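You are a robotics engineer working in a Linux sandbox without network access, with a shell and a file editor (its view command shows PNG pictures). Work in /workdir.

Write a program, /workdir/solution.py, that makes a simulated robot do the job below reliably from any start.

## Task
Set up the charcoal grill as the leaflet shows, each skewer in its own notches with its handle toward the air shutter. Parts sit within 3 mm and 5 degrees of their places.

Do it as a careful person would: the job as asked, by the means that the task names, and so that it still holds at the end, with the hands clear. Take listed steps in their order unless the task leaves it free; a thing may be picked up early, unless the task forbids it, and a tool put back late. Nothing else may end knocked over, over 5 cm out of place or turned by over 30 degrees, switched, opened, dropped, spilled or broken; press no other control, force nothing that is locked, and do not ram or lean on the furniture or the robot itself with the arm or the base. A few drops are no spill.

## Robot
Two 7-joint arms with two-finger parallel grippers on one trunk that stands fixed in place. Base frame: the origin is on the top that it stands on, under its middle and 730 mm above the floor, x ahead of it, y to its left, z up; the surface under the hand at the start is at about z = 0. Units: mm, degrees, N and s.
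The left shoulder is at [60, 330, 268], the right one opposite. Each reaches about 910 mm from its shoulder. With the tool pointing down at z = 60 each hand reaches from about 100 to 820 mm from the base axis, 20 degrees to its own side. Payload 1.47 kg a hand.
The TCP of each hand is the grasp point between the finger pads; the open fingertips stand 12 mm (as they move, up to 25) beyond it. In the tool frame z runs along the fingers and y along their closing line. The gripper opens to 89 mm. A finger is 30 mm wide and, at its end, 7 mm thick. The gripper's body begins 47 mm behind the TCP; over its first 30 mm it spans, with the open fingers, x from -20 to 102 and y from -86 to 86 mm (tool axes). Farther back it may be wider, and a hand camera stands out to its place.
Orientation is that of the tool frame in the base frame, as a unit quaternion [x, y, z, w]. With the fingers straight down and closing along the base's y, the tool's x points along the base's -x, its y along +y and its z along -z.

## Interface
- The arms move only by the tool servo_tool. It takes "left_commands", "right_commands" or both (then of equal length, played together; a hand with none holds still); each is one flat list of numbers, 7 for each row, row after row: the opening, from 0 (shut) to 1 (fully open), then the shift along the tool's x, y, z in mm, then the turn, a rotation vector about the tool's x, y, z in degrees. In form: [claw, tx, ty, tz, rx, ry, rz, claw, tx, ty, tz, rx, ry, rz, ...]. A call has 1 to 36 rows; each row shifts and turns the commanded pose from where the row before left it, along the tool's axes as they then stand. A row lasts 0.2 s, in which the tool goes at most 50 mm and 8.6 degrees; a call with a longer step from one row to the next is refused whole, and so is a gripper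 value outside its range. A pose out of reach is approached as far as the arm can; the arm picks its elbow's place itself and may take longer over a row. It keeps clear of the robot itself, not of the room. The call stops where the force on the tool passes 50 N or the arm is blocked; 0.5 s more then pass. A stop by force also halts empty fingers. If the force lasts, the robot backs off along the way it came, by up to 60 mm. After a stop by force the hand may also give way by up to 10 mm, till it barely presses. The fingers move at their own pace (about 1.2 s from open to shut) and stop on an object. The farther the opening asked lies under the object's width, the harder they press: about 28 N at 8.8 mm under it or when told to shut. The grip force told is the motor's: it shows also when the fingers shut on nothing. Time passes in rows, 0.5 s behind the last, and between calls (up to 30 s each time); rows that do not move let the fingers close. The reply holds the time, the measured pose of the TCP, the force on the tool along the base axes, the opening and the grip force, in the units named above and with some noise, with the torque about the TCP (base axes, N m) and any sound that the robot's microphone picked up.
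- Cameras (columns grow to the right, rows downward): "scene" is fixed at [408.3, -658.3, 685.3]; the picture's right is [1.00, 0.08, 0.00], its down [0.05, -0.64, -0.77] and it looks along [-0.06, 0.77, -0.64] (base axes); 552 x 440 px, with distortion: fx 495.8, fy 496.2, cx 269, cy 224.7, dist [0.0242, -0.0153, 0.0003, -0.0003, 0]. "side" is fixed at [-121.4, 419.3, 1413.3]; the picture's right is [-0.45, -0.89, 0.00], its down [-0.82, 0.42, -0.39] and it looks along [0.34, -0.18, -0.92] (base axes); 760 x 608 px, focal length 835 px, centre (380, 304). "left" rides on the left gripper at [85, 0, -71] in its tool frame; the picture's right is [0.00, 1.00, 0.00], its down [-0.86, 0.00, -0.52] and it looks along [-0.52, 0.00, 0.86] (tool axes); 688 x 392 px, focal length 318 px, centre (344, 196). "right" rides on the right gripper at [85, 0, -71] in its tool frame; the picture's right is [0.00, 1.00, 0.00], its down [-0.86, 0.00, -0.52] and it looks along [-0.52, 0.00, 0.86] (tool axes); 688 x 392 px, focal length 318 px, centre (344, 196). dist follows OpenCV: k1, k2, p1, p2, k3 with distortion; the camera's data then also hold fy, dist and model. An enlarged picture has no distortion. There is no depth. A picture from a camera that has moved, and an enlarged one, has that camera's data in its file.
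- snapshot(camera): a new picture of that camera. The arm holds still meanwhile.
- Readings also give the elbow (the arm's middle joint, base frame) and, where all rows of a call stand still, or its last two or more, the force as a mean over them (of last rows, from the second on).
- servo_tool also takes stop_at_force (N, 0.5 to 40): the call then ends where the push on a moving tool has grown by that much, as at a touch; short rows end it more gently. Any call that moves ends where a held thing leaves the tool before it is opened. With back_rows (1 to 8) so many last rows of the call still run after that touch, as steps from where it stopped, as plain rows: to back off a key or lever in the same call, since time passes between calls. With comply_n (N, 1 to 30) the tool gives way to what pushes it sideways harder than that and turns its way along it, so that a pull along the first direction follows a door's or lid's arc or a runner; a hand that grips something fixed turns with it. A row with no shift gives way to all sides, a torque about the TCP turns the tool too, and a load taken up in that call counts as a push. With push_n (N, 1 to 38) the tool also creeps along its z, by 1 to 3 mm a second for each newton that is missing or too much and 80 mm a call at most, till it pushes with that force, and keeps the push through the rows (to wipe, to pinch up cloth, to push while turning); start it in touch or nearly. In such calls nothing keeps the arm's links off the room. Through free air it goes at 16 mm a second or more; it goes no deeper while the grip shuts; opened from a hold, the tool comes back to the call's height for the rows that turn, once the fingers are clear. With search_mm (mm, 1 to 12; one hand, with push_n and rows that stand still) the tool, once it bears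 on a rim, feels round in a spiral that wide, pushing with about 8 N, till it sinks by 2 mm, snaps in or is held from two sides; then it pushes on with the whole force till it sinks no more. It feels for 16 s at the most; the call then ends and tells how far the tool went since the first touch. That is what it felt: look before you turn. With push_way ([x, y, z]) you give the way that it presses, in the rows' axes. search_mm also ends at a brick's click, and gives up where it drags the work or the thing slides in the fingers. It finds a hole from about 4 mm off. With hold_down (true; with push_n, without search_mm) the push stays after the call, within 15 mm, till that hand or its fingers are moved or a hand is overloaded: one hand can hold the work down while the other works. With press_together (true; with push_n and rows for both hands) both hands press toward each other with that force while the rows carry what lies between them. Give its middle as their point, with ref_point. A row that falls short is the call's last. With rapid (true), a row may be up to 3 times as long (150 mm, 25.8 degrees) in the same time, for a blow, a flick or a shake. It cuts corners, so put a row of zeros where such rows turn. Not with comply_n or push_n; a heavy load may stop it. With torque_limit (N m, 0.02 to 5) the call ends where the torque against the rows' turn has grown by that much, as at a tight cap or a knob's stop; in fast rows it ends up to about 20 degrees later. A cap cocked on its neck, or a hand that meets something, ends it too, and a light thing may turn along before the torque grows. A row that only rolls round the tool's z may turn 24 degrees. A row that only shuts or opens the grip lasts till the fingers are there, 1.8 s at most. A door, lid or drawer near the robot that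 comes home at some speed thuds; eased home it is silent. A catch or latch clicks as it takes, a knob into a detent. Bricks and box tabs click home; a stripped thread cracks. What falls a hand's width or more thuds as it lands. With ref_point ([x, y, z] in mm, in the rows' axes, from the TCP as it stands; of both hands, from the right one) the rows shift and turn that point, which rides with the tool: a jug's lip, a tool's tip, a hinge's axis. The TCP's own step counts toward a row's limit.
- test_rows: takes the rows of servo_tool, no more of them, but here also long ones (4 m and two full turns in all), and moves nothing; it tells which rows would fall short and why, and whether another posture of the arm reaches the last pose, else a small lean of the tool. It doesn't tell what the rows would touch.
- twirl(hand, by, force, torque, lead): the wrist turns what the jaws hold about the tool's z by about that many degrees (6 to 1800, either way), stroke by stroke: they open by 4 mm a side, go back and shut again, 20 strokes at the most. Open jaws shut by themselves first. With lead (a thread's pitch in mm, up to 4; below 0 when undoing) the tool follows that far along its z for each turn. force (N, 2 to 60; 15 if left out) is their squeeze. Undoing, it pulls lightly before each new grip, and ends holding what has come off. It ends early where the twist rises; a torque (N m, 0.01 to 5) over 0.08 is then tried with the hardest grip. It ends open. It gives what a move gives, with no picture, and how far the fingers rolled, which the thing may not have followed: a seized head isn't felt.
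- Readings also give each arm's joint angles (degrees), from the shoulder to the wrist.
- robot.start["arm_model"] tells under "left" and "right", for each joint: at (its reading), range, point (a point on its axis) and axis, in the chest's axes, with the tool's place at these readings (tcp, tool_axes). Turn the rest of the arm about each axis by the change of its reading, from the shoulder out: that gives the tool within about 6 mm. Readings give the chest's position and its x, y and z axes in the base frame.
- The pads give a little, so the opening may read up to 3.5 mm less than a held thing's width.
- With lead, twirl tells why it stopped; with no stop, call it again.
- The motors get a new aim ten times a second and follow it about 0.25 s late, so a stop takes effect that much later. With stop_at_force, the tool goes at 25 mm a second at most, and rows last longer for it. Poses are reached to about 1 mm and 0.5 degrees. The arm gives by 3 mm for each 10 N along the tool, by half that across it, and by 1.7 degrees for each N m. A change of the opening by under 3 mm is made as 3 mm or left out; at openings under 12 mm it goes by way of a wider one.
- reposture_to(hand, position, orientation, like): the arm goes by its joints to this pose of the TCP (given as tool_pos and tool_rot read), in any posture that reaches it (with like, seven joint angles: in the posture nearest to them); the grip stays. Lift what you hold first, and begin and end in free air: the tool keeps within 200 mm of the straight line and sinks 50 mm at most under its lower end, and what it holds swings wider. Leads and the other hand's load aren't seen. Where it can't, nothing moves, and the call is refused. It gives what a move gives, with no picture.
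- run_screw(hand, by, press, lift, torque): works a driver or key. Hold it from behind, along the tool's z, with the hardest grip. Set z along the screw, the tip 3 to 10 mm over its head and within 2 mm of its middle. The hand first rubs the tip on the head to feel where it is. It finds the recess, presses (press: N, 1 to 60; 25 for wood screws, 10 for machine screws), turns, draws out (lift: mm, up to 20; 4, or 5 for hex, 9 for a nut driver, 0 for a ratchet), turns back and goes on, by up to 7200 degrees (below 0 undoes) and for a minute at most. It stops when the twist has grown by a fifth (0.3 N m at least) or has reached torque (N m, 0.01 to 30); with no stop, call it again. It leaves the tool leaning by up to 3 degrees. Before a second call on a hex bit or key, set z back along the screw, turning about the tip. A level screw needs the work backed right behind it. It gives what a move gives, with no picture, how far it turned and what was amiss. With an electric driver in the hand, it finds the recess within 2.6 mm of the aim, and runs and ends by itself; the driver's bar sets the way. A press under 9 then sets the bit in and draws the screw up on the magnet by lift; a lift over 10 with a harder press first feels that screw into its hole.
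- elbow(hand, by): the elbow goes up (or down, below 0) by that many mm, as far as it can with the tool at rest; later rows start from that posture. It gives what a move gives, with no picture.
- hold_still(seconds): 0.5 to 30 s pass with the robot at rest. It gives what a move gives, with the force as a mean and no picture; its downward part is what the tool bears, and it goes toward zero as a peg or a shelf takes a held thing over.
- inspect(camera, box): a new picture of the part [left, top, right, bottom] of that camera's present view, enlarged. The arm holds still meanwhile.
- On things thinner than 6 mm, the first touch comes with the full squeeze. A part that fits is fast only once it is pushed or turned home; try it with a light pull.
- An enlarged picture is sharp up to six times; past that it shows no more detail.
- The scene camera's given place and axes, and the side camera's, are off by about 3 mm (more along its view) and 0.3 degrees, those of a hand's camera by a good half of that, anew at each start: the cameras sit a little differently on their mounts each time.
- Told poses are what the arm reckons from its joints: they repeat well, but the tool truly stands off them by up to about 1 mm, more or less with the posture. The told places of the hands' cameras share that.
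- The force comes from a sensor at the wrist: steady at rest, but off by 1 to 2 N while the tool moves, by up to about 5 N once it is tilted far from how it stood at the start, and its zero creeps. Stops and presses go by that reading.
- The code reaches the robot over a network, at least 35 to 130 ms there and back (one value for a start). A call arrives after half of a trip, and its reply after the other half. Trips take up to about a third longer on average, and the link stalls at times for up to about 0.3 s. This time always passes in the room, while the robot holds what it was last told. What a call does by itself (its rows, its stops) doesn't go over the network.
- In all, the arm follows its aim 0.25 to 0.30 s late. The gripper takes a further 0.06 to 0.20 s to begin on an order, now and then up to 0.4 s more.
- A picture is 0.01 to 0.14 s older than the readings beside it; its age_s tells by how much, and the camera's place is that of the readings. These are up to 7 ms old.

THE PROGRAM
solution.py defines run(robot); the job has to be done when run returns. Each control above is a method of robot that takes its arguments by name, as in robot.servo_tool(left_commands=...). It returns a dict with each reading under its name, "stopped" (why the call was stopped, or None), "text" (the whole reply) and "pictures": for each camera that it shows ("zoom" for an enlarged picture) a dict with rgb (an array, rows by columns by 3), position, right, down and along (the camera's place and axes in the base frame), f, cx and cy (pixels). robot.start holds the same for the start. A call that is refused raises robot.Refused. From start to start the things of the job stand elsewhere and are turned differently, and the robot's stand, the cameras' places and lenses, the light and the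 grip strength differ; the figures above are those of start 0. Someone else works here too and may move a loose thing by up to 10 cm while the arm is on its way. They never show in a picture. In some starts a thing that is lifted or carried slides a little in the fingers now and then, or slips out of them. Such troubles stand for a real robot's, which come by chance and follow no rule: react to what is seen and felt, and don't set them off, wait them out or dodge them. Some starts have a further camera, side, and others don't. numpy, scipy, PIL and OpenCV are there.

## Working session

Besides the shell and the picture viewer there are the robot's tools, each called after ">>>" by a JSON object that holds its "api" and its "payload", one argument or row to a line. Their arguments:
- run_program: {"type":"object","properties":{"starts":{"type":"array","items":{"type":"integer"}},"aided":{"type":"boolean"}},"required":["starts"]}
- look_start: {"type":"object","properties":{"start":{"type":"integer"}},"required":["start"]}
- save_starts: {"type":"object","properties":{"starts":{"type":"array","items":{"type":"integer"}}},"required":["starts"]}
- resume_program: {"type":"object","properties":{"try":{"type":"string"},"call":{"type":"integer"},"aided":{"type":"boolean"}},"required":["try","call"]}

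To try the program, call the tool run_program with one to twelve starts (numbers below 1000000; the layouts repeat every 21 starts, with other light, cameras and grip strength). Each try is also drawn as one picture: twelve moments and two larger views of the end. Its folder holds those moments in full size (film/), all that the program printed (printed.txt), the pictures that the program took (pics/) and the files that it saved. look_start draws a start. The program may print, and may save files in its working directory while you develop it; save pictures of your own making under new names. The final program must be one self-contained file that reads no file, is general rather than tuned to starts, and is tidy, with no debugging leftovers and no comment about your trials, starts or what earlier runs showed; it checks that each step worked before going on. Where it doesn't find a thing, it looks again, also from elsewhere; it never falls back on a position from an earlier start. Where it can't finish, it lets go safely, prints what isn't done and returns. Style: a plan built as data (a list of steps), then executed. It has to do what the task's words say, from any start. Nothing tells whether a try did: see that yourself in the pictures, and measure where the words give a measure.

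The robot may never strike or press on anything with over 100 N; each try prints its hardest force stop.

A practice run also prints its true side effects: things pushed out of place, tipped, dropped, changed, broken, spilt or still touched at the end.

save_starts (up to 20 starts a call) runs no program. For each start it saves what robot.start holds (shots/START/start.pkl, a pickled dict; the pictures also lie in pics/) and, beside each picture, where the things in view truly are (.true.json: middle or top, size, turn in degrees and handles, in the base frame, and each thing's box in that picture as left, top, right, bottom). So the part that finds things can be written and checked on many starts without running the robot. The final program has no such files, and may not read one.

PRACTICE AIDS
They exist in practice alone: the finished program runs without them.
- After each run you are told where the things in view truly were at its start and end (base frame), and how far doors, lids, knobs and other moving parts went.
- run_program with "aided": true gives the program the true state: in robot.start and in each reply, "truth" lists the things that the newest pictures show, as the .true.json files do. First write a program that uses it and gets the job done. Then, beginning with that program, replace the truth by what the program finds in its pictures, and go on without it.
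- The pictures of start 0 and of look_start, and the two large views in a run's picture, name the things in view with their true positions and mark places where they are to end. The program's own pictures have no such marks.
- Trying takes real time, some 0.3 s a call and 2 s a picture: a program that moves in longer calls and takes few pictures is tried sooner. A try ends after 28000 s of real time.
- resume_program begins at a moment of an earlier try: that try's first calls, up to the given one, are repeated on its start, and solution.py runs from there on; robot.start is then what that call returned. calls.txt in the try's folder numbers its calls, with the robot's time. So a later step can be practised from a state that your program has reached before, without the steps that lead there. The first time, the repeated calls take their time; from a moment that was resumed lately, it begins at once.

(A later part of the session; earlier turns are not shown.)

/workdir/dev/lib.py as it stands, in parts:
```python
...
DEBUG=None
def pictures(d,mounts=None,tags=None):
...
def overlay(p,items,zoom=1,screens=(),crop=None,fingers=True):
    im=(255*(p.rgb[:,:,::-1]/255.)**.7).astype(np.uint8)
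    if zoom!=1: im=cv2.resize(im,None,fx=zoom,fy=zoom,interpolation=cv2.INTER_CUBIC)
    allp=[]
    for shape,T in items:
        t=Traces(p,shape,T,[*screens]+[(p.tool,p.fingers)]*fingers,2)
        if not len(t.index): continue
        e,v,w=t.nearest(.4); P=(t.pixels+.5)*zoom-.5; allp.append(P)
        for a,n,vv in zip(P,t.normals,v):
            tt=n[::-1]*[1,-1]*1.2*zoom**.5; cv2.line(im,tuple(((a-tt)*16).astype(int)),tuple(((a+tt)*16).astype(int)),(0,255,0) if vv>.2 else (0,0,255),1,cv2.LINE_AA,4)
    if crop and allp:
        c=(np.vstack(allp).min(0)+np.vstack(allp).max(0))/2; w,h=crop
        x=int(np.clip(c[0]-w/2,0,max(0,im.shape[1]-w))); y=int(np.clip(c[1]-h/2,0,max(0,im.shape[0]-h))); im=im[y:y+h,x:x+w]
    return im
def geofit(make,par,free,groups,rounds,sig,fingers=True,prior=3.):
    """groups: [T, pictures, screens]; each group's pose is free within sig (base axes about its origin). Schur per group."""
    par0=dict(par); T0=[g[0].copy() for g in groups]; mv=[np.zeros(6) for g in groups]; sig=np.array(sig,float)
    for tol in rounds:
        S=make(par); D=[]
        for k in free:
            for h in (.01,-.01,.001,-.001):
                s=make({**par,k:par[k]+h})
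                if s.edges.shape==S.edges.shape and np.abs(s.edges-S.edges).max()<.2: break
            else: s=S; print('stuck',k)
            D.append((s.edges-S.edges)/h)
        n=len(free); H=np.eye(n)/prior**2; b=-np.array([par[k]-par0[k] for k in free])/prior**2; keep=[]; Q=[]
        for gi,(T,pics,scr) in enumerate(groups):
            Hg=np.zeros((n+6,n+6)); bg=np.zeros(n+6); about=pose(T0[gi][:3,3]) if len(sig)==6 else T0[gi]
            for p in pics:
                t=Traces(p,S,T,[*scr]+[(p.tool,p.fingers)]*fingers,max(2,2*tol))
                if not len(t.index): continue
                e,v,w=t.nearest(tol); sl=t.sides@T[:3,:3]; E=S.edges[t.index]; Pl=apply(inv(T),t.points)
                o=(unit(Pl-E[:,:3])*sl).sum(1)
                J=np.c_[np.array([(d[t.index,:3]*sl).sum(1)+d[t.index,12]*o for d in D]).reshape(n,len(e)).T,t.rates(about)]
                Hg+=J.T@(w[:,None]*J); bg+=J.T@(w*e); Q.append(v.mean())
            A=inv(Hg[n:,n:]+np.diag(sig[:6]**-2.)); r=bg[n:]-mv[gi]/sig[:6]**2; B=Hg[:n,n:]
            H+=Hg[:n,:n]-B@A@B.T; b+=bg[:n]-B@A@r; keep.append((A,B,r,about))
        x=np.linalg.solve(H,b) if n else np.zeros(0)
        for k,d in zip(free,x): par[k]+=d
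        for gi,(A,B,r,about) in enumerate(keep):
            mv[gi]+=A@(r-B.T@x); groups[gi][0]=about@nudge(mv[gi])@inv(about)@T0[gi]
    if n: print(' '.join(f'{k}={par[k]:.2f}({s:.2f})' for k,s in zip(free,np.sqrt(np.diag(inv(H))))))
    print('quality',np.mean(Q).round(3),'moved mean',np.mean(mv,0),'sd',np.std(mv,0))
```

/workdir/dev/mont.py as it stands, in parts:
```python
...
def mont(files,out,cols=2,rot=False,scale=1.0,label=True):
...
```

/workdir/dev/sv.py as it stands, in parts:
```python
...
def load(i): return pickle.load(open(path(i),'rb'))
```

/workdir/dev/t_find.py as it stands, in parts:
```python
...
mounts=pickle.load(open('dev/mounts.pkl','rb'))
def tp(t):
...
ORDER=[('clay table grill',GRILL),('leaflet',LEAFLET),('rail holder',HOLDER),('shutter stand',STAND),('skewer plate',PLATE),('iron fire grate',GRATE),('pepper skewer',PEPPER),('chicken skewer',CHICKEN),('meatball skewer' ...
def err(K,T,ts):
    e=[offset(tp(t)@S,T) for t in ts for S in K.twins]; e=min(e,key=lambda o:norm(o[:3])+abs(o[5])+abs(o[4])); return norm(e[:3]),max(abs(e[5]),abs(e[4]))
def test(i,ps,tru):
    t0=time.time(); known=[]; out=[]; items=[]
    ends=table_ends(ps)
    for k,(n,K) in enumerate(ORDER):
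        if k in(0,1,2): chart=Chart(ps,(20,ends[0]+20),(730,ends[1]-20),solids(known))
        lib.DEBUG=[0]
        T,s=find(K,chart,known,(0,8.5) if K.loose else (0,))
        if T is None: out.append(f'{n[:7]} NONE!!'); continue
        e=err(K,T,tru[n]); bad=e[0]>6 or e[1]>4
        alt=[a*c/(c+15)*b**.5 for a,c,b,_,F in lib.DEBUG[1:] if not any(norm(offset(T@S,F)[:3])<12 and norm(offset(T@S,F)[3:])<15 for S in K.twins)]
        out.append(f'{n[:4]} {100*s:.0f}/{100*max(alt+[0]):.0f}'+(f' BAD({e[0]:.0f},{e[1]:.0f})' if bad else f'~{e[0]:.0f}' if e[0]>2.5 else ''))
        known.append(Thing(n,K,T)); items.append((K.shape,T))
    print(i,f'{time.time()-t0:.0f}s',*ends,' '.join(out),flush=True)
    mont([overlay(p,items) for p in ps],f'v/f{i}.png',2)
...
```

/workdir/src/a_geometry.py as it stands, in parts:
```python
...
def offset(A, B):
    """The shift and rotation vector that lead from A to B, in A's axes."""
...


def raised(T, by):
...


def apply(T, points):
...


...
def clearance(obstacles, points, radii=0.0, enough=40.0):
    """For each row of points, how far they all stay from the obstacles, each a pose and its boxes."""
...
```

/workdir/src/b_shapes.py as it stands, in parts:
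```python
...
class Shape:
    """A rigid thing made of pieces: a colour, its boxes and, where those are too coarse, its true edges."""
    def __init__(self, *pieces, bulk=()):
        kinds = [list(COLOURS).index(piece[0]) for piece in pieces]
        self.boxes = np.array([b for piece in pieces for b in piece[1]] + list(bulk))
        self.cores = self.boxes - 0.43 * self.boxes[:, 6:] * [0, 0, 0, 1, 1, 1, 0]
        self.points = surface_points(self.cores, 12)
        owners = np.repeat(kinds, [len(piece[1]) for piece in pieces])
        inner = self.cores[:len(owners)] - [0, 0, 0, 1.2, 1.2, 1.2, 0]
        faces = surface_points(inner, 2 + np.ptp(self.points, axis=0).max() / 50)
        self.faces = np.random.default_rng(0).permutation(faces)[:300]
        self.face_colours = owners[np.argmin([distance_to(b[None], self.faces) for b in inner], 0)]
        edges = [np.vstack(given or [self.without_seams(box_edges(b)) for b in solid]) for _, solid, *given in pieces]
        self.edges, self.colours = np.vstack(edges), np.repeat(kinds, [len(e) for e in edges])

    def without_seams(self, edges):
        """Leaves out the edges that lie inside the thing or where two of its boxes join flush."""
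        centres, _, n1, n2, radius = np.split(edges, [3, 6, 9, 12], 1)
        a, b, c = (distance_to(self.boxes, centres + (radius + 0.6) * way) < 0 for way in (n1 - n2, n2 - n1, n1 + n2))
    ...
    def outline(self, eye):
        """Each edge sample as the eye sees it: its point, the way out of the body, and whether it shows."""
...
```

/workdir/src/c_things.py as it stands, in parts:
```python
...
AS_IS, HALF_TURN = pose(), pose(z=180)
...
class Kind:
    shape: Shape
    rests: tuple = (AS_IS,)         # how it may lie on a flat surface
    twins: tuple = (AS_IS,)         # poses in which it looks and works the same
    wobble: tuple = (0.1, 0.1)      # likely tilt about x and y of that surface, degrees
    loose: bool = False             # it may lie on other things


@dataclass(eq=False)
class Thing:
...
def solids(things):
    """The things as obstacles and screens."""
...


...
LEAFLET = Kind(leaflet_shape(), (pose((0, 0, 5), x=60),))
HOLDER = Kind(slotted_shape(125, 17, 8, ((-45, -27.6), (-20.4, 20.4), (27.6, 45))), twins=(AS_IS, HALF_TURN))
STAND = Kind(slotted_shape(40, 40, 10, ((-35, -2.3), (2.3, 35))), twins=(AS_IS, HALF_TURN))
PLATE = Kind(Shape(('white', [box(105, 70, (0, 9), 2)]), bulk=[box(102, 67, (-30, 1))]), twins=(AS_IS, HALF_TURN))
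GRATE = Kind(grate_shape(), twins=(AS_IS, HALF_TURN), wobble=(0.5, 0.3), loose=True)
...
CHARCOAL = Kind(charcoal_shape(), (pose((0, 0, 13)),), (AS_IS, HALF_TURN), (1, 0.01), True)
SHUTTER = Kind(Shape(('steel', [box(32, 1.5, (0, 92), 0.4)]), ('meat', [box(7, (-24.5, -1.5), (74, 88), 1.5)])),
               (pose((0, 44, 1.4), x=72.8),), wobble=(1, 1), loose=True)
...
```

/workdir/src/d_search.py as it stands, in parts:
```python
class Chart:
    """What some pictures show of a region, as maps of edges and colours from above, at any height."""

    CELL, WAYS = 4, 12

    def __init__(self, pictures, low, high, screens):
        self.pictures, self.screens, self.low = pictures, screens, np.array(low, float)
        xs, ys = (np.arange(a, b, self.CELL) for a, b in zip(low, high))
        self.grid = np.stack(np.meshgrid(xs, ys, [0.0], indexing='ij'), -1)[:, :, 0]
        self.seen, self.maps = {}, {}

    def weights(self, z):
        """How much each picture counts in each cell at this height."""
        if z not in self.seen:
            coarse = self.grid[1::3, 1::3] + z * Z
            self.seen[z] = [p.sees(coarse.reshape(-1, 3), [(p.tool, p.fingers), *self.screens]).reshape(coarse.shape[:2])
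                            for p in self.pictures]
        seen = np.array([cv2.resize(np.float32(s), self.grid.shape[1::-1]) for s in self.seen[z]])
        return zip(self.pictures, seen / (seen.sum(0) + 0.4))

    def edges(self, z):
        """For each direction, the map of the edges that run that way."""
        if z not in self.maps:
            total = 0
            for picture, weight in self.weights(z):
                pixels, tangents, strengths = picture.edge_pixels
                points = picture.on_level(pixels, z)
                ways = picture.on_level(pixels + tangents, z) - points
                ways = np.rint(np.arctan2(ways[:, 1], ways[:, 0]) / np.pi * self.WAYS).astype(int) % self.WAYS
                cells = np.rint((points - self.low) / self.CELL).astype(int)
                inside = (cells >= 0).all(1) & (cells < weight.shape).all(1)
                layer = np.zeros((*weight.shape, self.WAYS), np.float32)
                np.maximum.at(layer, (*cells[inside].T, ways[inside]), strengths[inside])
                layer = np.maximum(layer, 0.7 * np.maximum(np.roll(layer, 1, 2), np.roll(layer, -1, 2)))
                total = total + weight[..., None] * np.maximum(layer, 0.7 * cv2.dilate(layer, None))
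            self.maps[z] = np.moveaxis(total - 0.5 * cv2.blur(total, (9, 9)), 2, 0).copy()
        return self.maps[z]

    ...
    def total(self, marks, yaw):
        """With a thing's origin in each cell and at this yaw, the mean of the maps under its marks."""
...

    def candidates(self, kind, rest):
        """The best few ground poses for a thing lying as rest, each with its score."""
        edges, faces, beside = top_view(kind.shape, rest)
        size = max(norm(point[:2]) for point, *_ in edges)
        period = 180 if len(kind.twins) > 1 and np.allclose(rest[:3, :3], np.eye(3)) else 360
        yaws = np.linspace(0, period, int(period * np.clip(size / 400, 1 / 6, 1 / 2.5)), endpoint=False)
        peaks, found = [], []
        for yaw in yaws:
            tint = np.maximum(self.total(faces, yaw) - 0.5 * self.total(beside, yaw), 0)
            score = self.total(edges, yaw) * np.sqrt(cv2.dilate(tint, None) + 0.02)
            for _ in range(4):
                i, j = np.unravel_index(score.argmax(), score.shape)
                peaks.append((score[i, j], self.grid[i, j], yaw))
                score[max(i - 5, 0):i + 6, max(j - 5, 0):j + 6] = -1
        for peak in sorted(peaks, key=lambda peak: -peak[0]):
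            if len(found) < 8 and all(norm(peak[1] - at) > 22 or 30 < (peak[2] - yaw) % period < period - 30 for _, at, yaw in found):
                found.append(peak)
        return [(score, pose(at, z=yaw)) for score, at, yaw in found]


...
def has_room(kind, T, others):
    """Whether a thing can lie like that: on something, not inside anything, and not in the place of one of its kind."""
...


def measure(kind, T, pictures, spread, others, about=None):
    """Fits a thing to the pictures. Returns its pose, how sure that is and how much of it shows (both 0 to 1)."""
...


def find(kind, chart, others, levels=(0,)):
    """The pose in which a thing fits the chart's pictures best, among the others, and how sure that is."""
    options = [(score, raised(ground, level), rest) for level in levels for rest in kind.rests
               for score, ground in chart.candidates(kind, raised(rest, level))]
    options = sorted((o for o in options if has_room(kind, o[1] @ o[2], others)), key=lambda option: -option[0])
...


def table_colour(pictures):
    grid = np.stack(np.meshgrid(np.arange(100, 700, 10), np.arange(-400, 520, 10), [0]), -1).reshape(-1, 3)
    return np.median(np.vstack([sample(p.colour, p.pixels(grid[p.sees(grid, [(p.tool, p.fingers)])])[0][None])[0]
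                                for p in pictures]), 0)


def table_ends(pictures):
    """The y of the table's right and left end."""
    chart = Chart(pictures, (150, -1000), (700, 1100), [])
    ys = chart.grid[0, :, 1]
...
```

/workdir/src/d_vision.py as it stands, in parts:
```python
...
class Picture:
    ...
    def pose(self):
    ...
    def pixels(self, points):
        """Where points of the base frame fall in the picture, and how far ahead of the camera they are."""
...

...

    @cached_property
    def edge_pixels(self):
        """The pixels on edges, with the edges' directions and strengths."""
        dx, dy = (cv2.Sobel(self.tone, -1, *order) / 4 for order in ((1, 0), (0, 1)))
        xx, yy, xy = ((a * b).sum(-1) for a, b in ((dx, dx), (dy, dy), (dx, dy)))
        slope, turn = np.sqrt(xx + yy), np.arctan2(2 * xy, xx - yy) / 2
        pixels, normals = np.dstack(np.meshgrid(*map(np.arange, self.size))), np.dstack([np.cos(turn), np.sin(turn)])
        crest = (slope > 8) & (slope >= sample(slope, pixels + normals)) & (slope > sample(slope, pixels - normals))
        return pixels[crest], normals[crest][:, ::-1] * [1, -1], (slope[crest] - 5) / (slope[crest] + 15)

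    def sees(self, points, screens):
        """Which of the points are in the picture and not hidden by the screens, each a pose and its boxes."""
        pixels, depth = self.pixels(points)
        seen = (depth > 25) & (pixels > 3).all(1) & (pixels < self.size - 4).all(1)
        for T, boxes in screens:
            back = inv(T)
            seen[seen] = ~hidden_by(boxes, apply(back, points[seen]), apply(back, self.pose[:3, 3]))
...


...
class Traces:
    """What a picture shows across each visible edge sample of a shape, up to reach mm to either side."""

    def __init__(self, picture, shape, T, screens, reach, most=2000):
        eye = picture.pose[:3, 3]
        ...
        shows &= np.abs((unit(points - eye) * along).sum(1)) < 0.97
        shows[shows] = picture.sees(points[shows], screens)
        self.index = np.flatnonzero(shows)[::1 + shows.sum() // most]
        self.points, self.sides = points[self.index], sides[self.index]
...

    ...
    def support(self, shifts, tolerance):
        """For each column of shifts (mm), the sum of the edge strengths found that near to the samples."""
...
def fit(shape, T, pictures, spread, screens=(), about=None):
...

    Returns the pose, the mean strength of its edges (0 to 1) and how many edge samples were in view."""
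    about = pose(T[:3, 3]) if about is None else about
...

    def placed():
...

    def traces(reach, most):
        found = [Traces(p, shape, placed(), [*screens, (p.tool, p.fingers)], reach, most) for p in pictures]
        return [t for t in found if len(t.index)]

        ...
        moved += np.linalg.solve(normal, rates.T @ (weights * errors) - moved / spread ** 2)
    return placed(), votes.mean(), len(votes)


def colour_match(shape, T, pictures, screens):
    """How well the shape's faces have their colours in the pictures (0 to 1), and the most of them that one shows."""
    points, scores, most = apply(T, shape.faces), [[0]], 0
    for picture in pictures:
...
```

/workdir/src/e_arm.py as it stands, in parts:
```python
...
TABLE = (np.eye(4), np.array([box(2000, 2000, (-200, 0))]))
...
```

View /workdir/v/a.png

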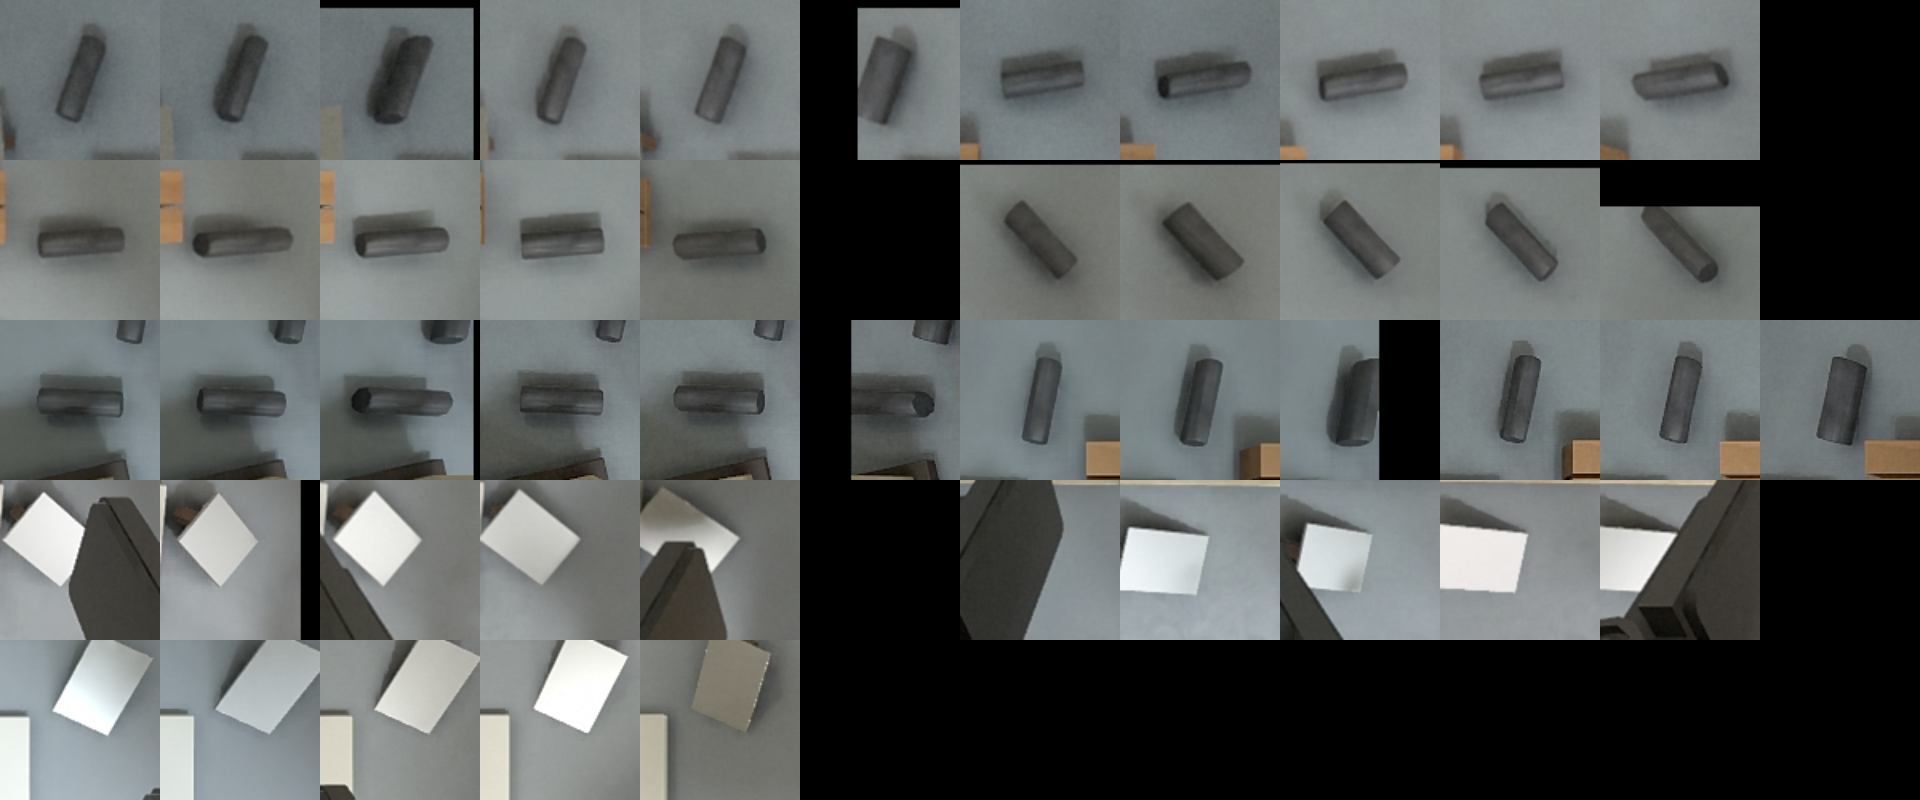

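```bash
cd /workdir; python3 - <<'E'
p='src/b_shapes.py'; s=open(p).read()
s=s.replace("""    'iron':""","""    'polished': ((0.35, 0.04, 0.04), (0.7, 0.05, 0.08)),
    'iron':""")
open(p,'w').write(s)

p='src/c_things.py'; s=open(p).read()
s=s.replace("SHUTTER = Kind(Shape(('steel',","SHUTTER = Kind(Shape(('polished',")
s=s.replace("""    loose: bool = False             # it may lie on other things
""","""    loose: bool = False             # it may lie on other things
    levels: tuple = ()              # heights at which other things may lie on it
""")
s=s.replace("(27.6, 45))), twins=(AS_IS, HALF_TURN))","(27.6, 45))), twins=(AS_IS, HALF_TURN), levels=(8.5,))")
s=s.replace("(-30, 1))]), twins=(AS_IS, HALF_TURN))","(-30, 1))]), twins=(AS_IS, HALF_TURN), levels=(8.5,))")
open(p,'w').write(s)

p='src/d_vision.py'; s=open(p).read()
s=s.replace("""    def __init__(self, picture, shape, T, screens, reach, most=2000):""","""    def __init__(self, picture, shape, T, screens, reach, most=2000, across=None):""")
s=s.replace("""        shows[shows] = picture.sees(points[shows], screens)
        self.index""","""        if across is not None:
            shows &= np.abs(along @ across) < 0.8
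        shows[shows] = picture.sees(points[shows], [*screens, (picture.tool, picture.fingers)])
        self.index""")
s=s.replace("Traces(p, shape, placed(), [*screens, (p.tool, p.fingers)], reach, most)","Traces(p, shape, placed(), screens, reach, most)")
s=s.replace('''

def colour_match(''','''

def slid(shape, T, pictures, screens, reach):
    """Slides a shape lengthwise, by up to reach mm, to where the edges across it fit best."""
    way = T[:3, np.ptp(shape.points, axis=0).argmax()]
    shifts = np.arange(-reach, reach + 0.1, 0.5)
    found = [Traces(p, shape, T, screens, reach, across=way) for p in pictures]
    score = sum(t.support(np.outer(t.sides @ way, shifts), 0.7) for t in found if len(t.index)) + 1e-3
    return pose(way * shifts[np.argmax(score * (1 - 0.1 * np.abs(shifts) / reach))]) @ T


def colour_match(''')
open(p,'w').write(s)

p='src/d_search.py'; s=open(p).read()
s=s.replace('''    def candidates(self, kind, rest):
        """The best few ground poses for a thing lying as rest, each with its score."""''','''    def gaps(self, z, obstacles):
        """How far each cell at this height is from the obstacles."""
        coarse = self.grid[1::3, 1::3] + z * Z
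        gaps = clearance(obstacles, coarse.reshape(-1, 1, 3), enough=100.0).reshape(coarse.shape[:2])
        return cv2.resize(gaps, self.grid.shape[1::-1])

    def candidates(self, kind, rest, allowed):
        """The best few ground poses in the allowed cells for a thing lying as rest, each with its score."""''')
s=s.replace("score = self.total(edges, yaw) * np.sqrt(cv2.dilate(tint, None) + 0.02)","score = self.total(edges, yaw) * np.sqrt(cv2.dilate(tint, None) + 0.02) * allowed")
a=s.index('def find('); b=s.index('def table_colour')
s=s[:a]+'''def find(kind, chart, others, supports=()):
    """The pose in which a thing on the table or on a support fits the chart's pictures best, and how sure that is."""
    options = []
    for level in {0}.union(*(thing.kind.levels for thing in supports)):
        under = solids(thing for thing in supports if level in thing.kind.levels) if level else [TABLE]
        allowed = (chart.gaps(level + 5, solids(others)) > 0) & (chart.gaps(level, under) < 40)
        options += [(score, raised(ground, level), rest) for rest in kind.rests if allowed.any()
                    for score, ground in chart.candidates(kind, raised(rest, level), allowed)]
    options = sorted((o for o in options if has_room(kind, o[1] @ o[2], others)), key=lambda option: -option[0])
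    spread = (2.5, 2.5, 2.5 if kind.loose else 0.5, *kind.wobble, 1.5)

    def measured(ground, rest):
        T, sureness, _ = measure(kind, ground @ rest, chart.pictures, spread, others, ground @ pose(rest[2, 3] * Z))
        return sureness, T @ inv(rest), rest

    found = [measured(ground, rest) for score, ground, rest in options[:6] if score > 0.5 * options[0][0]]
    if not found:
        return None, 0.0
    _, ground, rest = max(found, key=lambda option: option[0])
    ground = slid(kind.shape, ground @ rest, chart.pictures, solids(others), 30) @ inv(rest)
    found.append(measured(ground, rest))
    if len(kind.twins) == 1:
        middle = pose(apply(ground @ rest, kind.shape.faces.mean(0)) * [1, 1, 0])
        found.append(measured(ground @ HALF_TURN, rest))
    sureness, ground, rest = max(found, key=lambda option: option[0])
    return ground @ rest, sureness


'''+s[b:]
s=s.replace("        middle = pose(apply(ground @ rest, kind.shape.faces.mean(0)) * [1, 1, 0])\n","")
open(p,'w').write(s)

p='dev/t_find.py'; s=open(p).read()
s=s.replace("find(K,chart,known,(0,8.5) if K.loose else (0,))","find(K,chart,known,known if K.loose else ())")
open(p,'w').write(s)
p='dev/lib.py'; s=open(p).read()
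s=s.replace("t=Traces(p,shape,T,[*screens]+[(p.tool,p.fingers)]*fingers,2)","t=Traces(p,shape,T,screens,2)")
s=s.replace("t=Traces(p,S,T,[*scr]+[(p.tool,p.fingers)]*fingers,max(2,2*tol))","t=Traces(p,S,T,scr,max(2,2*tol))")
open(p,'w').write(s)
E
(dev/py dev/t_find.py 0 1 2 3 4 5 6 7 8 9 10 > /tmp/a.txt 2>&1 &  dev/py dev/t_find.py 11 12 13 14 15 16 17 18 19 20 > /tmp/b.txt 2>&1; wait); cat /tmp/a.txt /tmp/b.txt | sed 's/clay.*iron/iron/'; grep -o "clay.*iron" /tmp/a.txt /tmp/b.txt | grep -E "BAD|NONE"
```

```text
0 24s -512.0 788.0 iron 32/24 pepp 24/18~3 chic 21/20~5 meat 35/27 notc 15/15 BAD(589,10) notc 21/18 BAD(78,0) char 34/33 char 33/19 air  34/19
1 22s -408.0 884.0 iron 30/26 pepp 24/19~5 chic 21/15~3 meat 20/15~3 notc 31/30 BAD(11,0) notc 30/25 BAD(15,0) char 35/19 char 24/19 air  30/26 BAD(347,36)
2 22s -412.0 888.0 iron 27/22 BAD(34,0) pepp 40/30~3 chic 25/19 meat 34/24 notc 34/26 notc 26/18 char 30/29 char 30/20 air  34/30 BAD(124,160)
3 22s -412.0 888.0 iron 31/26 pepp 31/24 chic 38/26 meat 38/27 notc 35/20 notc 20/20 BAD(677,18) char 37/34 char 34/14 air  48/32
4 22s -412.0 888.0 iron 36/29 pepp 40/32~3 chic 31/22 BAD(28,180) meat 29/20 notc 32/18 notc 18/16 BAD(103,8) char 36/20 char 21/18 BAD(746,68) air  30/21~3
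5 23s -412.0 888.0 iron 29/25~5 pepp 26/16 chic 24/18 meat 25/17~3 notc 28/25 notc 27/16 char 37/18 char 18/17 BAD(707,58) air  29/27 BAD(469,168)
6 24s -412.0 888.0 iron 30/29 pepp 28/24 chic 28/20~4 meat 29/21 BAD(29,179) notc 37/34~4 notc 35/27 BAD(7,0) char 37/13~3 char 13/12 BAD(308,24) air  34/27
7 24s -460.0 836.0 iron 27/17 pepp 27/23~5 chic 26/21~3 meat 35/24~3 notc 36/29 notc 29/25 BAD(13,0) char 38/34~3 char 35/22 air  32/30
8 24s -460.0 840.0 iron 27/22~3 pepp 33/24 chic 27/19 meat 27/19 notc 34/32 notc 33/24~5 char 35/22 char 20/18 BAD(4,6) air  34/28
9 27s -512.0 1096.0 iron 32/25 pepp 35/26 chic 20/14 meat 20/13 notc 37/32 notc 16/15 BAD(211,12) char 35/27 char 28/15 air  39/14
10 23s -412.0 888.0 iron 30/24 pepp 31/23~4 chic 33/23~3 meat 28/21 notc 32/30~4 notc 30/26 char 44/32 char 32/15 air  31/29 BAD(280,144)
11 24s -412.0 888.0 iron 24/19~4 pepp 36/26 BAD(26,180) chic 30/21~3 meat 31/20 notc 25/15 notc 15/15 BAD(531,4) char 32/30 char 30/18 air  46/24
12 23s -512.0 788.0 iron 28/21~4 pepp 32/22~3 chic 18/13~3 meat 21/15 notc 29/24 notc 25/20~3 char 34/32~3 char 32/11~3 air  33/28~3
13 21s -412.0 884.0 iron 34/28 pepp 34/24 chic 22/17 meat 26/24 notc 27/16 BAD(64,0) notc 16/15 BAD(92,5) char 38/28 char 25/21 air  25/25
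14 22s -412.0 888.0 iron 34/29 pepp 40/31 chic 31/20 meat 27/20 notc 34/20 notc 21/20 BAD(664,3) char 43/24 char 35/20 air  36/30
15 22s -512.0 788.0 iron 33/28 pepp 35/27 chic 21/18 meat 26/19 notc 38/28 notc 29/13 char 44/18 char 30/18 air  39/30
16 22s -812.0 488.0 iron 28/19 pepp 19/14~5 chic 14/12 meat 18/14 notc 29/23 notc 12/12 BAD(359,6) char 31/19 char 22/19 air  35/31 BAD(294,52)
17 23s -512.0 788.0 iron 36/30 pepp 40/30 chic 29/21 meat 31/22 notc 38/34 notc 34/32~3 char 33/18 char 17/15 BAD(486,1) air  31/23
18 23s -408.0 888.0 iron 31/22 pepp 30/22~4 chic 34/23~3 meat 26/18 notc 37/30 notc 31/25~6 char 37/26~3 char 28/9 air  42/31~3
19 23s -412.0 884.0 iron 29/22 pepp 39/32 chic 24/19~4 meat 28/19~3 notc 39/32 notc 33/12 char 47/29 char 30/12 air  30/28
20 24s -508.0 784.0 iron 33/26 pepp 24/17 BAD(26,175) chic 23/20~5 meat 33/23~4 notc 15/14 BAD(127,3) notc 18/17 BAD(129,0) char 35/35~3 char 35/21~3 air  37/20~3
```

```bash
cd /workdir; python3 - <<'E'
p='src/b_shapes.py'; s=open(p).read()
s=s.replace("""np.repeat(kinds, [len(e) for e in edges])
""","""np.repeat(kinds, [len(e) for e in edges])
        low, size = self.edges[:, :3].min(0), np.ptp(self.edges[:, :3], axis=0) + 1e-6
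        flat = ((self.edges[:, :3] - low) / size - 0.5)[:, np.argsort(size)[1:]]
        self.sectors = np.rint(np.arctan2(*flat.T) / np.pi * 4).astype(int) % 8
""")
open(p,'w').write(s)

p='src/d_vision.py'; s=open(p).read()
s=s.replace("""    return placed(), votes.mean(), len(votes)
""","""    sectors = shape.sectors[np.concatenate([t.index for t in found])]
    counts = np.bincount(sectors)
    strengths = np.bincount(sectors, votes) / np.maximum(counts, 1)
    return placed(), math.exp(np.average(np.log(strengths + 0.02), weights=counts / (counts + 8))), len(votes)
""")
s=s.replace("Returns the pose, the mean strength of its edges (0 to 1)","Returns the pose, the strength of its edges all round (0 to 1)")
open(p,'w').write(s)

p='src/d_search.py'; s=open(p).read()
s=s.replace("""        under = solids(thing for thing in supports if level in thing.kind.levels) if level else [TABLE]
        allowed = (chart.gaps(level + 5, solids(others)) > 0) & (chart.gaps(level, under) < 40)
""","""        under = [thing for thing in supports if level in thing.kind.levels]
        allowed = chart.gaps(level + 3, solids(thing for thing in others if thing not in under)) > 0
        allowed &= chart.gaps(level, solids(under) or [TABLE]) < 40
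""")
open(p,'w').write(s)
E
(dev/py dev/t_find.py 0 1 2 3 4 5 6 7 8 9 10 > /tmp/a.txt 2>&1 &  dev/py dev/t_find.py 11 12 13 14 15 16 17 18 19 20 > /tmp/b.txt 2>&1; wait); cat /tmp/a.txt /tmp/b.txt | sed 's/s .*clay.*iron/ iron/'; grep -o "clay.*iron" /tmp/a.txt /tmp/b.txt | grep -E "BAD|NONE"
```

```text
0 24 iron 34/23 pepp 25/17~3 chic 21/19~5 meat 37/29 notc 30/30 notc 30/15 char 35/33 char 34/13 air  35/18
1 22 iron 31/25 pepp 24/18~5 chic 21/13~3 meat 21/18~3 notc 35/27 notc 27/12 char 34/23 char 23/10 air  18/17 BAD(382,127)
2 23 iron 27/22 BAD(34,0) pepp 40/22~3 chic 25/19 meat 35/27 notc 33/18 notc 18/13 char 31/30 char 31/20 air  27/15
3 23 iron 33/27 pepp 31/19 chic 37/21 meat 41/30 notc 30/18 notc 19/18 BAD(621,18) char 39/35 char 35/13 air  48/15
4 22 iron 38/28 pepp 39/24~3 chic 32/19 BAD(28,180) meat 29/23 notc 30/21~3 notc 22/20 char 36/18 char 18/13 BAD(508,79) air  30/11~3
5 23 iron 31/26~5 pepp 27/13 chic 25/17 meat 29/20~3 notc 27/25 notc 28/13 char 39/18 char 18/17 BAD(707,58) air  24/15
6 22 iron 31/30 pepp 28/19 chic 28/18~3 meat 32/23 BAD(29,179) notc 33/28~4 notc 29/19 BAD(7,0) char 39/13~3 char 15/13 BAD(301,24) air  37/16
7 22 iron 29/18 pepp 26/17~5 chic 27/20~3 meat 37/27~3 notc 34/30~3 notc 30/18 char 40/35~3 char 36/22 air  32/19
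8 21 iron 29/22~3 pepp 33/19 chic 28/17 meat 28/21 notc 30/20 notc 24/15 char 37/23 char 17/9 BAD(4,6) air  34/20
9 24 iron 33/25 pepp 34/19 chic 21/12 meat 20/15 notc 37/30 notc 13/11 BAD(211,12) char 37/28 char 29/15 air  42/14
10 19 iron 31/23 pepp 30/20~4 chic 33/19~3 meat 30/23 notc 34/24~4 notc 24/21 char 46/32 char 32/17 air  29/16
11 23 iron 26/20~4 pepp 36/19 BAD(26,180) chic 31/18~3 meat 31/23 notc 21/12 notc 14/12 BAD(500,4) char 32/30 char 30/19 air  47/21
12 23 iron 30/21~4 pepp 31/19~3 chic 18/13~3 meat 22/17 notc 23/21 notc 21/17~3 char 35/33~3 char 34/12~3 air  34/23~3
13 23 iron 36/27 pepp 34/19 chic 24/16 meat 29/27 notc 34/29 notc 29/11 char 40/30 char 25/12 air  26/17
14 23 iron 36/29 pepp 40/24 chic 31/20 meat 27/20 notc 28/14 notc 15/14 BAD(664,3) char 44/35 char 35/11 air  34/14
15 22 iron 34/28 pepp 34/20 chic 22/17 meat 27/21 notc 36/29 notc 24/10 char 46/29 char 30/12 air  40/17
16 23 iron 29/18 pepp 19/12~5 chic 15/12 meat 21/15 notc 22/16 notc 11/11 BAD(303,6) char 32/20 char 23/20 air  32/15
17 24 iron 39/30 pepp 40/24 chic 29/20 meat 31/24 notc 34/24 notc 26/24~3 char 34/25 char 25/11 air  31/17
18 22 iron 32/21 pepp 30/19~4 chic 35/19~3 meat 27/21 notc 38/26 notc 28/19~6 char 36/26~3 char 28/10 air  41/17~3
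19 20 iron 31/22 pepp 39/23 chic 24/18~4 meat 30/21~3 notc 39/27 notc 30/10 char 48/30 char 31/27 air  31/17
20 21 iron 35/26 pepp 26/16 BAD(26,175) chic 23/19~5 meat 36/26~4 notc 41/34~3 notc 34/16~3 char 37/35~3 char 35/9~3 air  38/17~3
```

```bash
cd /workdir; cat > dev/t1.py <<'E'
from t_find import *
ims=[]
for i,n,K in ((5,'charcoal stick',CHARCOAL),(4,'charcoal stick',CHARCOAL),(6,'charcoal stick',CHARCOAL),(1,'air shutter',SHUTTER),(3,'notched rail',RAIL),(14,'notched rail',RAIL),(11,'notched rail',RAIL)):
    d=sv.load(i); ps=pictures(d,mounts[i],('overview',))
    known=[Thing(m,KK,tp(t)) for m,KK in dict(ORDER).items() for t in d['truth'][m] if m!=n]
    ch=Chart(ps,(20,-400),(730,780),solids(known[:2]))
    lev=8.5 if i==14 else 0
    print(i,[(round(float(s),2),T[:2,3].astype(int).tolist(),int(has_room(K,raised(T,lev)@K.rests[0],known))) for s,T in ch.candidates(K,raised(K.rests[0],lev),ch.gaps(3+lev,solids(k for k in known if not lev or k.kind is not HOLDER))>0)])
    for t in d['truth'][n]:
        T=tp(t); lib.DEBUG=[0]; r=measure(K,T,ps,(2,2,2,1,1,1.5),known); print('  true',t['centre'],np.round(lib.DEBUG[1][:4],2),has_room(K,T,known))
        if K is not RAIL and i!=1: continue
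        row=[]
        for p in ps:
            if p.sees(T[None,:3,3],[])[0] and len(row)<4:
                u,v=p.pixels(T[None,:3,3])[0][0].astype(int); im=np.pad((255*(p.rgb[:,:,::-1]/255.)**.7).astype(np.uint8),((50,50),(90,90),(0,0)))[v:v+100,u:u+180]
                row.append(cv2.resize(im,None,fx=1.6,fy=1.6))
        ims.append(np.hstack(row))
mont(ims,'v/a.png',1)
E
dev/py dev/t1.py
```

```text
5 [(0.27, [588, 64], 1), (0.2, [280, 572], 1), (0.2, [272, 644], 1), (0.2, [276, 604], 1), (0.2, [496, 20], 1), (0.19, [548, -88], 1), (0.18, [272, 112], 0), (0.18, [268, 688], 1)]
  true [588.0, 64.0, 13.0] [  0.47 456.     0.75   1.  ] True
  true [551.0, -89.0, 13.0] [  0.43 400.     0.65   1.  ] True
4 [(0.3, [472, 504], 1), (0.29, [544, 4], 1), (0.28, [472, 528], 1), (0.26, [472, 480], 1), (0.25, [472, 552], 1), (0.24, [416, -268], 1), (0.2, [568, 0], 1), (0.19, [520, 12], 1)]
  true [544.0, 5.0, 13.0] [  0.42 438.     0.79   1.  ] True
  true [417.0, -267.0, 13.0] [  0.44 382.     0.7    1.  ] True
6 [(0.28, [500, -124], 1), (0.28, [512, 468], 1), (0.28, [512, 444], 1), (0.24, [512, 492], 1), (0.23, [512, 420], 1), (0.21, [436, 552], 1), (0.17, [404, 148], 1), (0.17, [504, 396], 1)]
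  true [403.0, 148.0, 13.0] [  0.27 390.     0.68   1.  ] True
  true [502.0, -126.0, 13.0] [  0.45 385.     0.78   1.  ] True
1 [(0.18, [540, 188], 1), (0.15, [456, 564], 1), (0.14, [468, 308], 1), (0.14, [464, 532], 1), (0.14, [552, 308], 1), (0.14, [464, 556], 1), (0.14, [456, 588], 1), (0.14, [468, 344], 1)]
  true [544.0, 183.0, 4.0] [  0.34 768.     0.55   1.  ] True
3 [(0.29, [368, -56], 1), (0.29, [368, -32], 1), (0.26, [452, 596], 1), (0.26, [368, -80], 1), (0.25, [368, -8], 1), (0.21, [444, 572], 1), (0.21, [532, 392], 1), (0.21, [528, 420], 1)]
  true [303.0, 610.0, 20.0] [  0.44 663.     0.61   1.  ] True
  true [450.0, 591.0, 12.0] [  0.39 838.     0.7    1.  ] True
14 [(0.26, [332, -72], 1), (0.25, [332, -48], 1), (0.24, [332, -96], 1), (0.23, [396, 552], 1), (0.22, [332, -120], 1), (0.22, [532, 436], 1), (0.21, [444, 556], 1), (0.2, [524, 512], 1)]
  true [396.0, 551.0, 20.0] [  0.45 901.     0.54   1.  ] True
  true [444.0, 554.0, 20.0] [  0.29 813.     0.54   1.  ] True
11 [(0.28, [456, 472], 1), (0.24, [348, -48], 1), (0.22, [348, -16], 0), (0.21, [252, 572], 1), (0.21, [460, 536], 1), (0.2, [516, 400], 1), (0.2, [348, -72], 1), (0.2, [452, 448], 1)]
  true [456.0, 472.0, 12.0] [   0.26 1086.      0.65    1.  ] True
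  true [251.0, 569.0, 12.0] [  0.23 689.     0.49   1.  ] True
```

View /workdir/v/a.png

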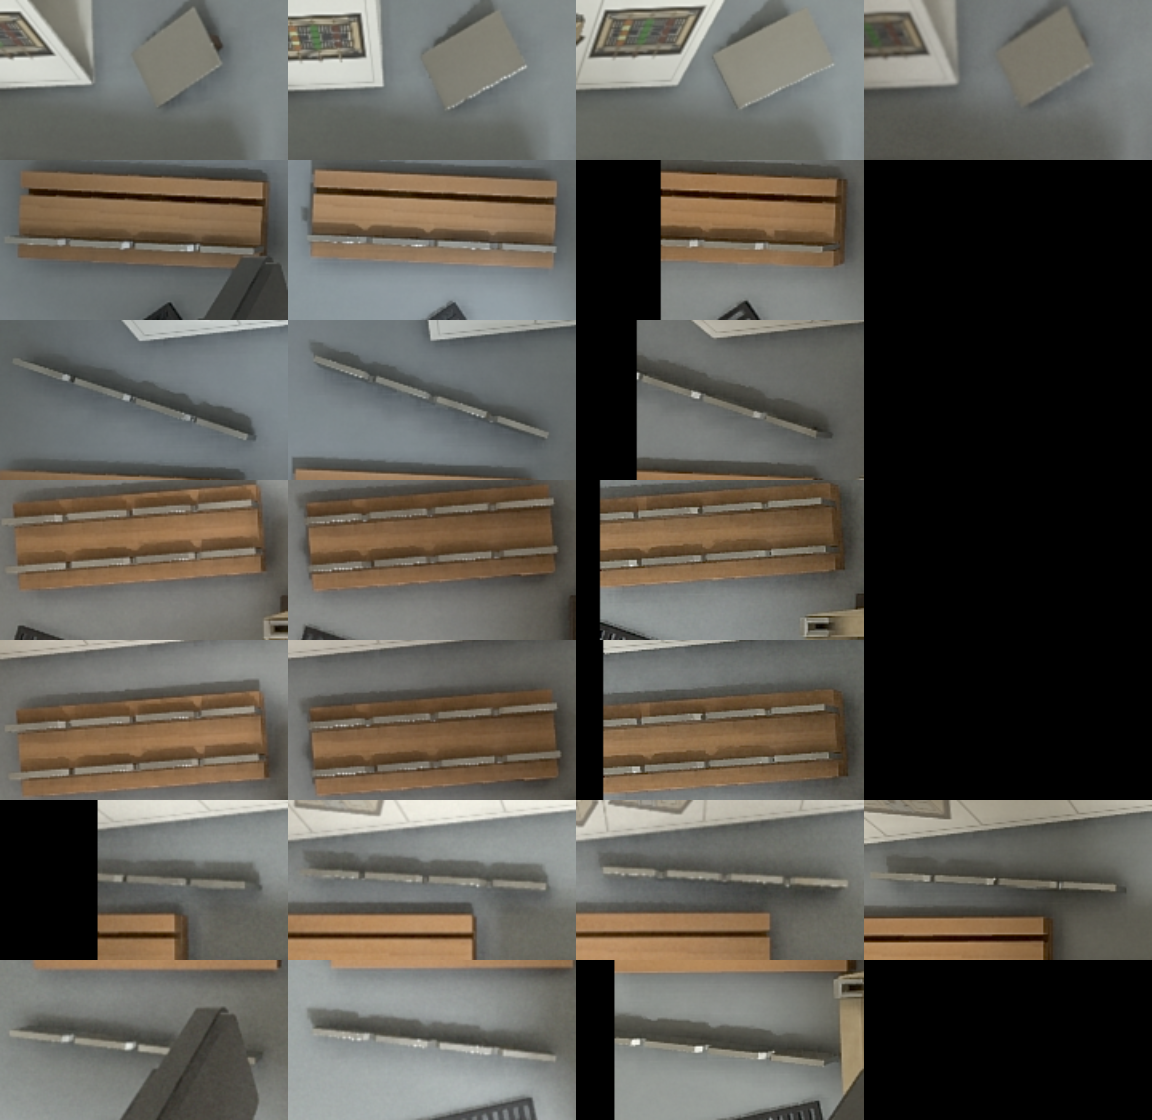

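```bash
cd /workdir; python3 - <<'E'
p='src/d_search.py'; s=open(p).read()
s=s.replace('''    """What some pictures show of a region, as maps of edges and colours from above, at any height."""''','''    """What some pictures show of a region besides the known things, as maps from above at any height."""''')
s=s.replace("""    def __init__(self, pictures, low, high, screens):
        self.pictures, self.screens, self.low = pictures, screens, np.array(low, float)
""","""    def __init__(self, pictures, low, high, known=()):
        self.pictures, self.known, self.low = pictures, known, np.array(low, float)
""")
s=s.replace("""            self.seen[z] = [p.sees(coarse.reshape(-1, 3), [(p.tool, p.fingers), *self.screens]).reshape(coarse.shape[:2])
                            for p in self.pictures]""","""            screens = solids(thing for thing in self.known if thing.kind.tall)
            self.seen[z] = [p.sees(coarse.reshape(-1, 3), screens).reshape(coarse.shape[:2]) for p in self.pictures]""")
s=s.replace("""    def edges(self, z):""",'''    @cached_property
    def strange_edges(self):
        """For each picture, the edge pixels that belong to none of the known things."""
        strange = {}
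        for picture in self.pictures:
            mask = np.zeros(picture.size, np.uint8)
            for thing in self.known:
                points, _, shows = thing.kind.shape.outline(apply(inv(thing.pose), picture.pose[:3, 3]))
                points = apply(thing.pose, points[shows])
                mask[tuple(np.rint(picture.pixels(points[picture.sees(points)])[0]).astype(int).T)] = 1
            free = cv2.dilate(mask, None)[tuple(picture.edge_pixels[0].T)] == 0
            strange[picture] = [values[free] for values in picture.edge_pixels]
        return strange

    def edges(self, z):''')
s=s.replace("pixels, tangents, strengths = picture.edge_pixels","pixels, tangents, strengths = self.strange_edges[picture]")
s=s.replace("p.sees(grid, [(p.tool, p.fingers)])","p.sees(grid)")
s=s.replace("(700, 1100), [])","(700, 1100))")
a=s.index('def find('); b=s.index('def table_colour')
s=s[:a]+'''def find(kind, pictures, low, high, others, supports=()):
    """The pose in a region, on the table or on a support, in which a thing fits the pictures best, and how sure it is."""
    chart, options = Chart(pictures, low, high, others), []
    for level in {0}.union(*(thing.kind.levels for thing in supports)):
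        under = [thing for thing in supports if level in thing.kind.levels]
        allowed = chart.gaps(level + 3, solids(thing for thing in others if thing not in under)) > 0
        allowed &= chart.gaps(level, solids(under) or [TABLE]) < 40
        options += [(score, raised(ground, level), rest) for rest in kind.rests if allowed.any()
                    for score, ground in chart.candidates(kind, raised(rest, level), allowed)]
    options = sorted((o for o in options if has_room(kind, o[1] @ o[2], others)), key=lambda option: -option[0])

    def measured(ground, rest):
        spread = (2.5, 2.5, 2.5 if kind.loose else 0.5, *kind.wobble, 1.5)
        T, sureness, _ = measure(kind, ground @ rest, pictures, spread, others, ground @ pose(rest[2, 3] * Z))
        return sureness, T @ inv(rest), rest

    def best(count):
        return sorted(found, key=lambda option: -option[0])[:count]

    found = [measured(ground, rest) for score, ground, rest in options[:8] if score > 0.55 * options[0][0]]
    for _, ground, rest in best(2):
        found.append(measured(slid(kind.shape, ground @ rest, pictures, solids(others), 35) @ inv(rest), rest))
    for _, ground, rest in best(1) if len(kind.twins) == 1 else ():
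        found.append(measured(ground @ HALF_TURN, rest))
    return next(((ground @ rest, sureness) for sureness, ground, rest in best(1)), (None, 0.0))


'''+s[b:]
open(p,'w').write(s)

p='src/d_vision.py'; s=open(p).read()
s=s.replace("""    def sees(self, points, screens):
        \"\"\"Which of the points are in the picture and not hidden by the screens, each a pose and its boxes.\"\"\"""","""    def sees(self, points, screens=()):
        \"\"\"Which of the points are in the picture, hidden neither by the fingers nor by the screens (poses and boxes).\"\"\"""")
s=s.replace("for T, boxes in screens:\n            back","for T, boxes in [(self.tool, self.fingers), *screens]:\n            back")
s=s.replace("[*screens, (picture.tool, picture.fingers)]","screens")
open(p,'w').write(s)

p='src/c_things.py'; s=open(p).read()
s=s.replace("""    levels: tuple = ()              # heights at which other things may lie on it
""","""    levels: tuple = ()              # heights at which other things may lie on it

    @property
    def tall(self):
        return np.ptp(self.shape.points, axis=0).min() > 45
""")
open(p,'w').write(s)

p='dev/t_find.py'; s=open(p).read()
s=s.replace("        if k in(0,1,2): chart=Chart(ps,(20,ends[0]+20),(730,ends[1]-20),solids(known))\n","")
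s=s.replace("find(K,chart,known,known if K.loose else ())","find(K,ps,(20,ends[0]+20),(730,ends[1]-20),known,known if K.loose else ())")
s=s.replace("    e=[offset(tp(t)@S,T) for t in ts for S in K.twins]","    e=[offset(tp(t)@S,T) for t in ts for S in (K.twins if 'skewer' not in t['name'][5:] else (AS_IS,pose([0,-28,0],z=180)))]")
open(p,'w').write(s)
E
(dev/py dev/t_find.py 0 1 2 3 4 5 6 7 8 9 10 > /tmp/a.txt 2>&1 &  dev/py dev/t_find.py 11 12 13 14 15 16 17 18 19 20 > /tmp/b.txt 2>&1; wait); cat /tmp/a.txt /tmp/b.txt | sed 's/s .*clay.*iron/ iron/'; grep -o "clay.*iron" /tmp/a.txt /tmp/b.txt | grep -E "BAD|NONE"
```

```text
0 28 iron 34/23 pepp 25/16~3 chic 21/19~5 meat 37/29 notc 15/14 BAD(581,10) notc 29/13 char 35/34 char 34/12 air  35/8
1 29 iron 31/25 pepp 24/18~5 chic 21/13~3 meat 21/18~3 notc 11/10 BAD(710,9) notc 13/11 BAD(126,7) char 34/23 char 23/11 air  25/16~6
2 31 iron 27/22 BAD(34,0) pepp 40/22~3 chic 26/19 meat 35/27 notc 18/15 notc 15/13 BAD(538,15) char 31/31 char 31/20 air  27/15
3 30 iron 33/27 pepp 31/19 chic 37/21 meat 41/30 notc 30/23 notc 18/18 BAD(616,18) char 39/35 char 35/15 air  48/12
4 32 iron 38/28 pepp 39/24~3 chic 32/19 meat 29/23 notc 27/17 notc 20/17 BAD(61,8) char 36/36 char 36/18 air  30/19~3
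5 36 iron 31/26~5 pepp 27/13 chic 25/17 meat 29/20~3 notc 28/27 notc 27/22 char 39/33 char 33/18 air  24/13
6 32 iron 31/30 pepp 28/19 chic 28/18~3 meat 32/23 notc 33/29~4 notc 29/22 BAD(7,0) char 39/22~3 char 22/15 air  37/12
7 31 iron 29/18 pepp 26/17~5 chic 27/20~3 meat 37/27~3 notc 11/10 BAD(701,12) notc 6/6 BAD(26,0) char 40/36~3 char 36/22 air  32/23
8 34 iron 29/22~3 pepp 33/18 chic 28/17 meat 28/21 notc 24/15 notc 32/23 char 37/23 char 30/12 air  34/20
9 34 iron 33/25 pepp 34/19 chic 21/12 meat 20/15 notc 13/12 BAD(211,12) notc 13/13 BAD(544,54) char 37/29 char 29/16 air  42/13
10 29 iron 31/23 pepp 30/20~4 chic 33/19~3 meat 30/23 notc 24/21 notc 12/11 BAD(608,1) char 46/32 char 32/14 air  29/11
11 28 iron 26/20~4 pepp 36/20 chic 31/18~3 meat 31/23 notc 21/17 notc 15/13 BAD(516,4) char 32/30 char 30/16 air  47/20
12 30 iron 30/21~4 pepp 31/19~3 chic 18/13~3 meat 22/17 notc 21/17~3 notc 8/8 BAD(538,20) char 35/34~3 char 34/18~3 air  34/19~3
13 30 iron 36/29 pepp 34/19 chic 24/16 meat 29/27 notc 32/28 notc 28/18 char 40/30 char 26/14 air  26/17
14 31 iron 36/29 pepp 40/23 chic 31/20 meat 28/20~4 notc 15/14 BAD(623,3) notc 29/16~5 char 44/35 char 35/14 air  34/14
15 30 iron 34/28 pepp 34/20 chic 22/17~3 meat 27/20 notc 24/18 notc 14/10 BAD(631,6) char 46/30 char 30/16 air  40/12
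16 32 iron 29/18 pepp 19/12~5 chic 15/13 meat 21/14 notc 22/18 notc 11/11 BAD(347,6) char 32/23 char 23/20 air  32/10
17 31 iron 39/30 pepp 40/24 chic 29/20 meat 31/24 notc 26/26 BAD(21,1) notc 16/15 BAD(108,4) char 34/25 char 25/10 air  31/11
18 31 iron 32/21 pepp 30/19~5 chic 35/19~3 meat 27/21 notc 28/21~6 notc 11/9 BAD(518,2) char 36/28~3 char 29/12 air  42/17~3
19 31 iron 31/22 pepp 39/23 chic 24/18~4 meat 30/21~3 notc 30/22 notc 11/11 BAD(575,1) char 48/31 char 31/10 air  31/12
20 31 iron 35/26 pepp 26/16 BAD(5,5) chic 23/19~5 meat 36/26~4 notc 34/12~3 notc 12/12 BAD(137,3) char 37/35~3 char 35/21~3 air  38/17~3
```

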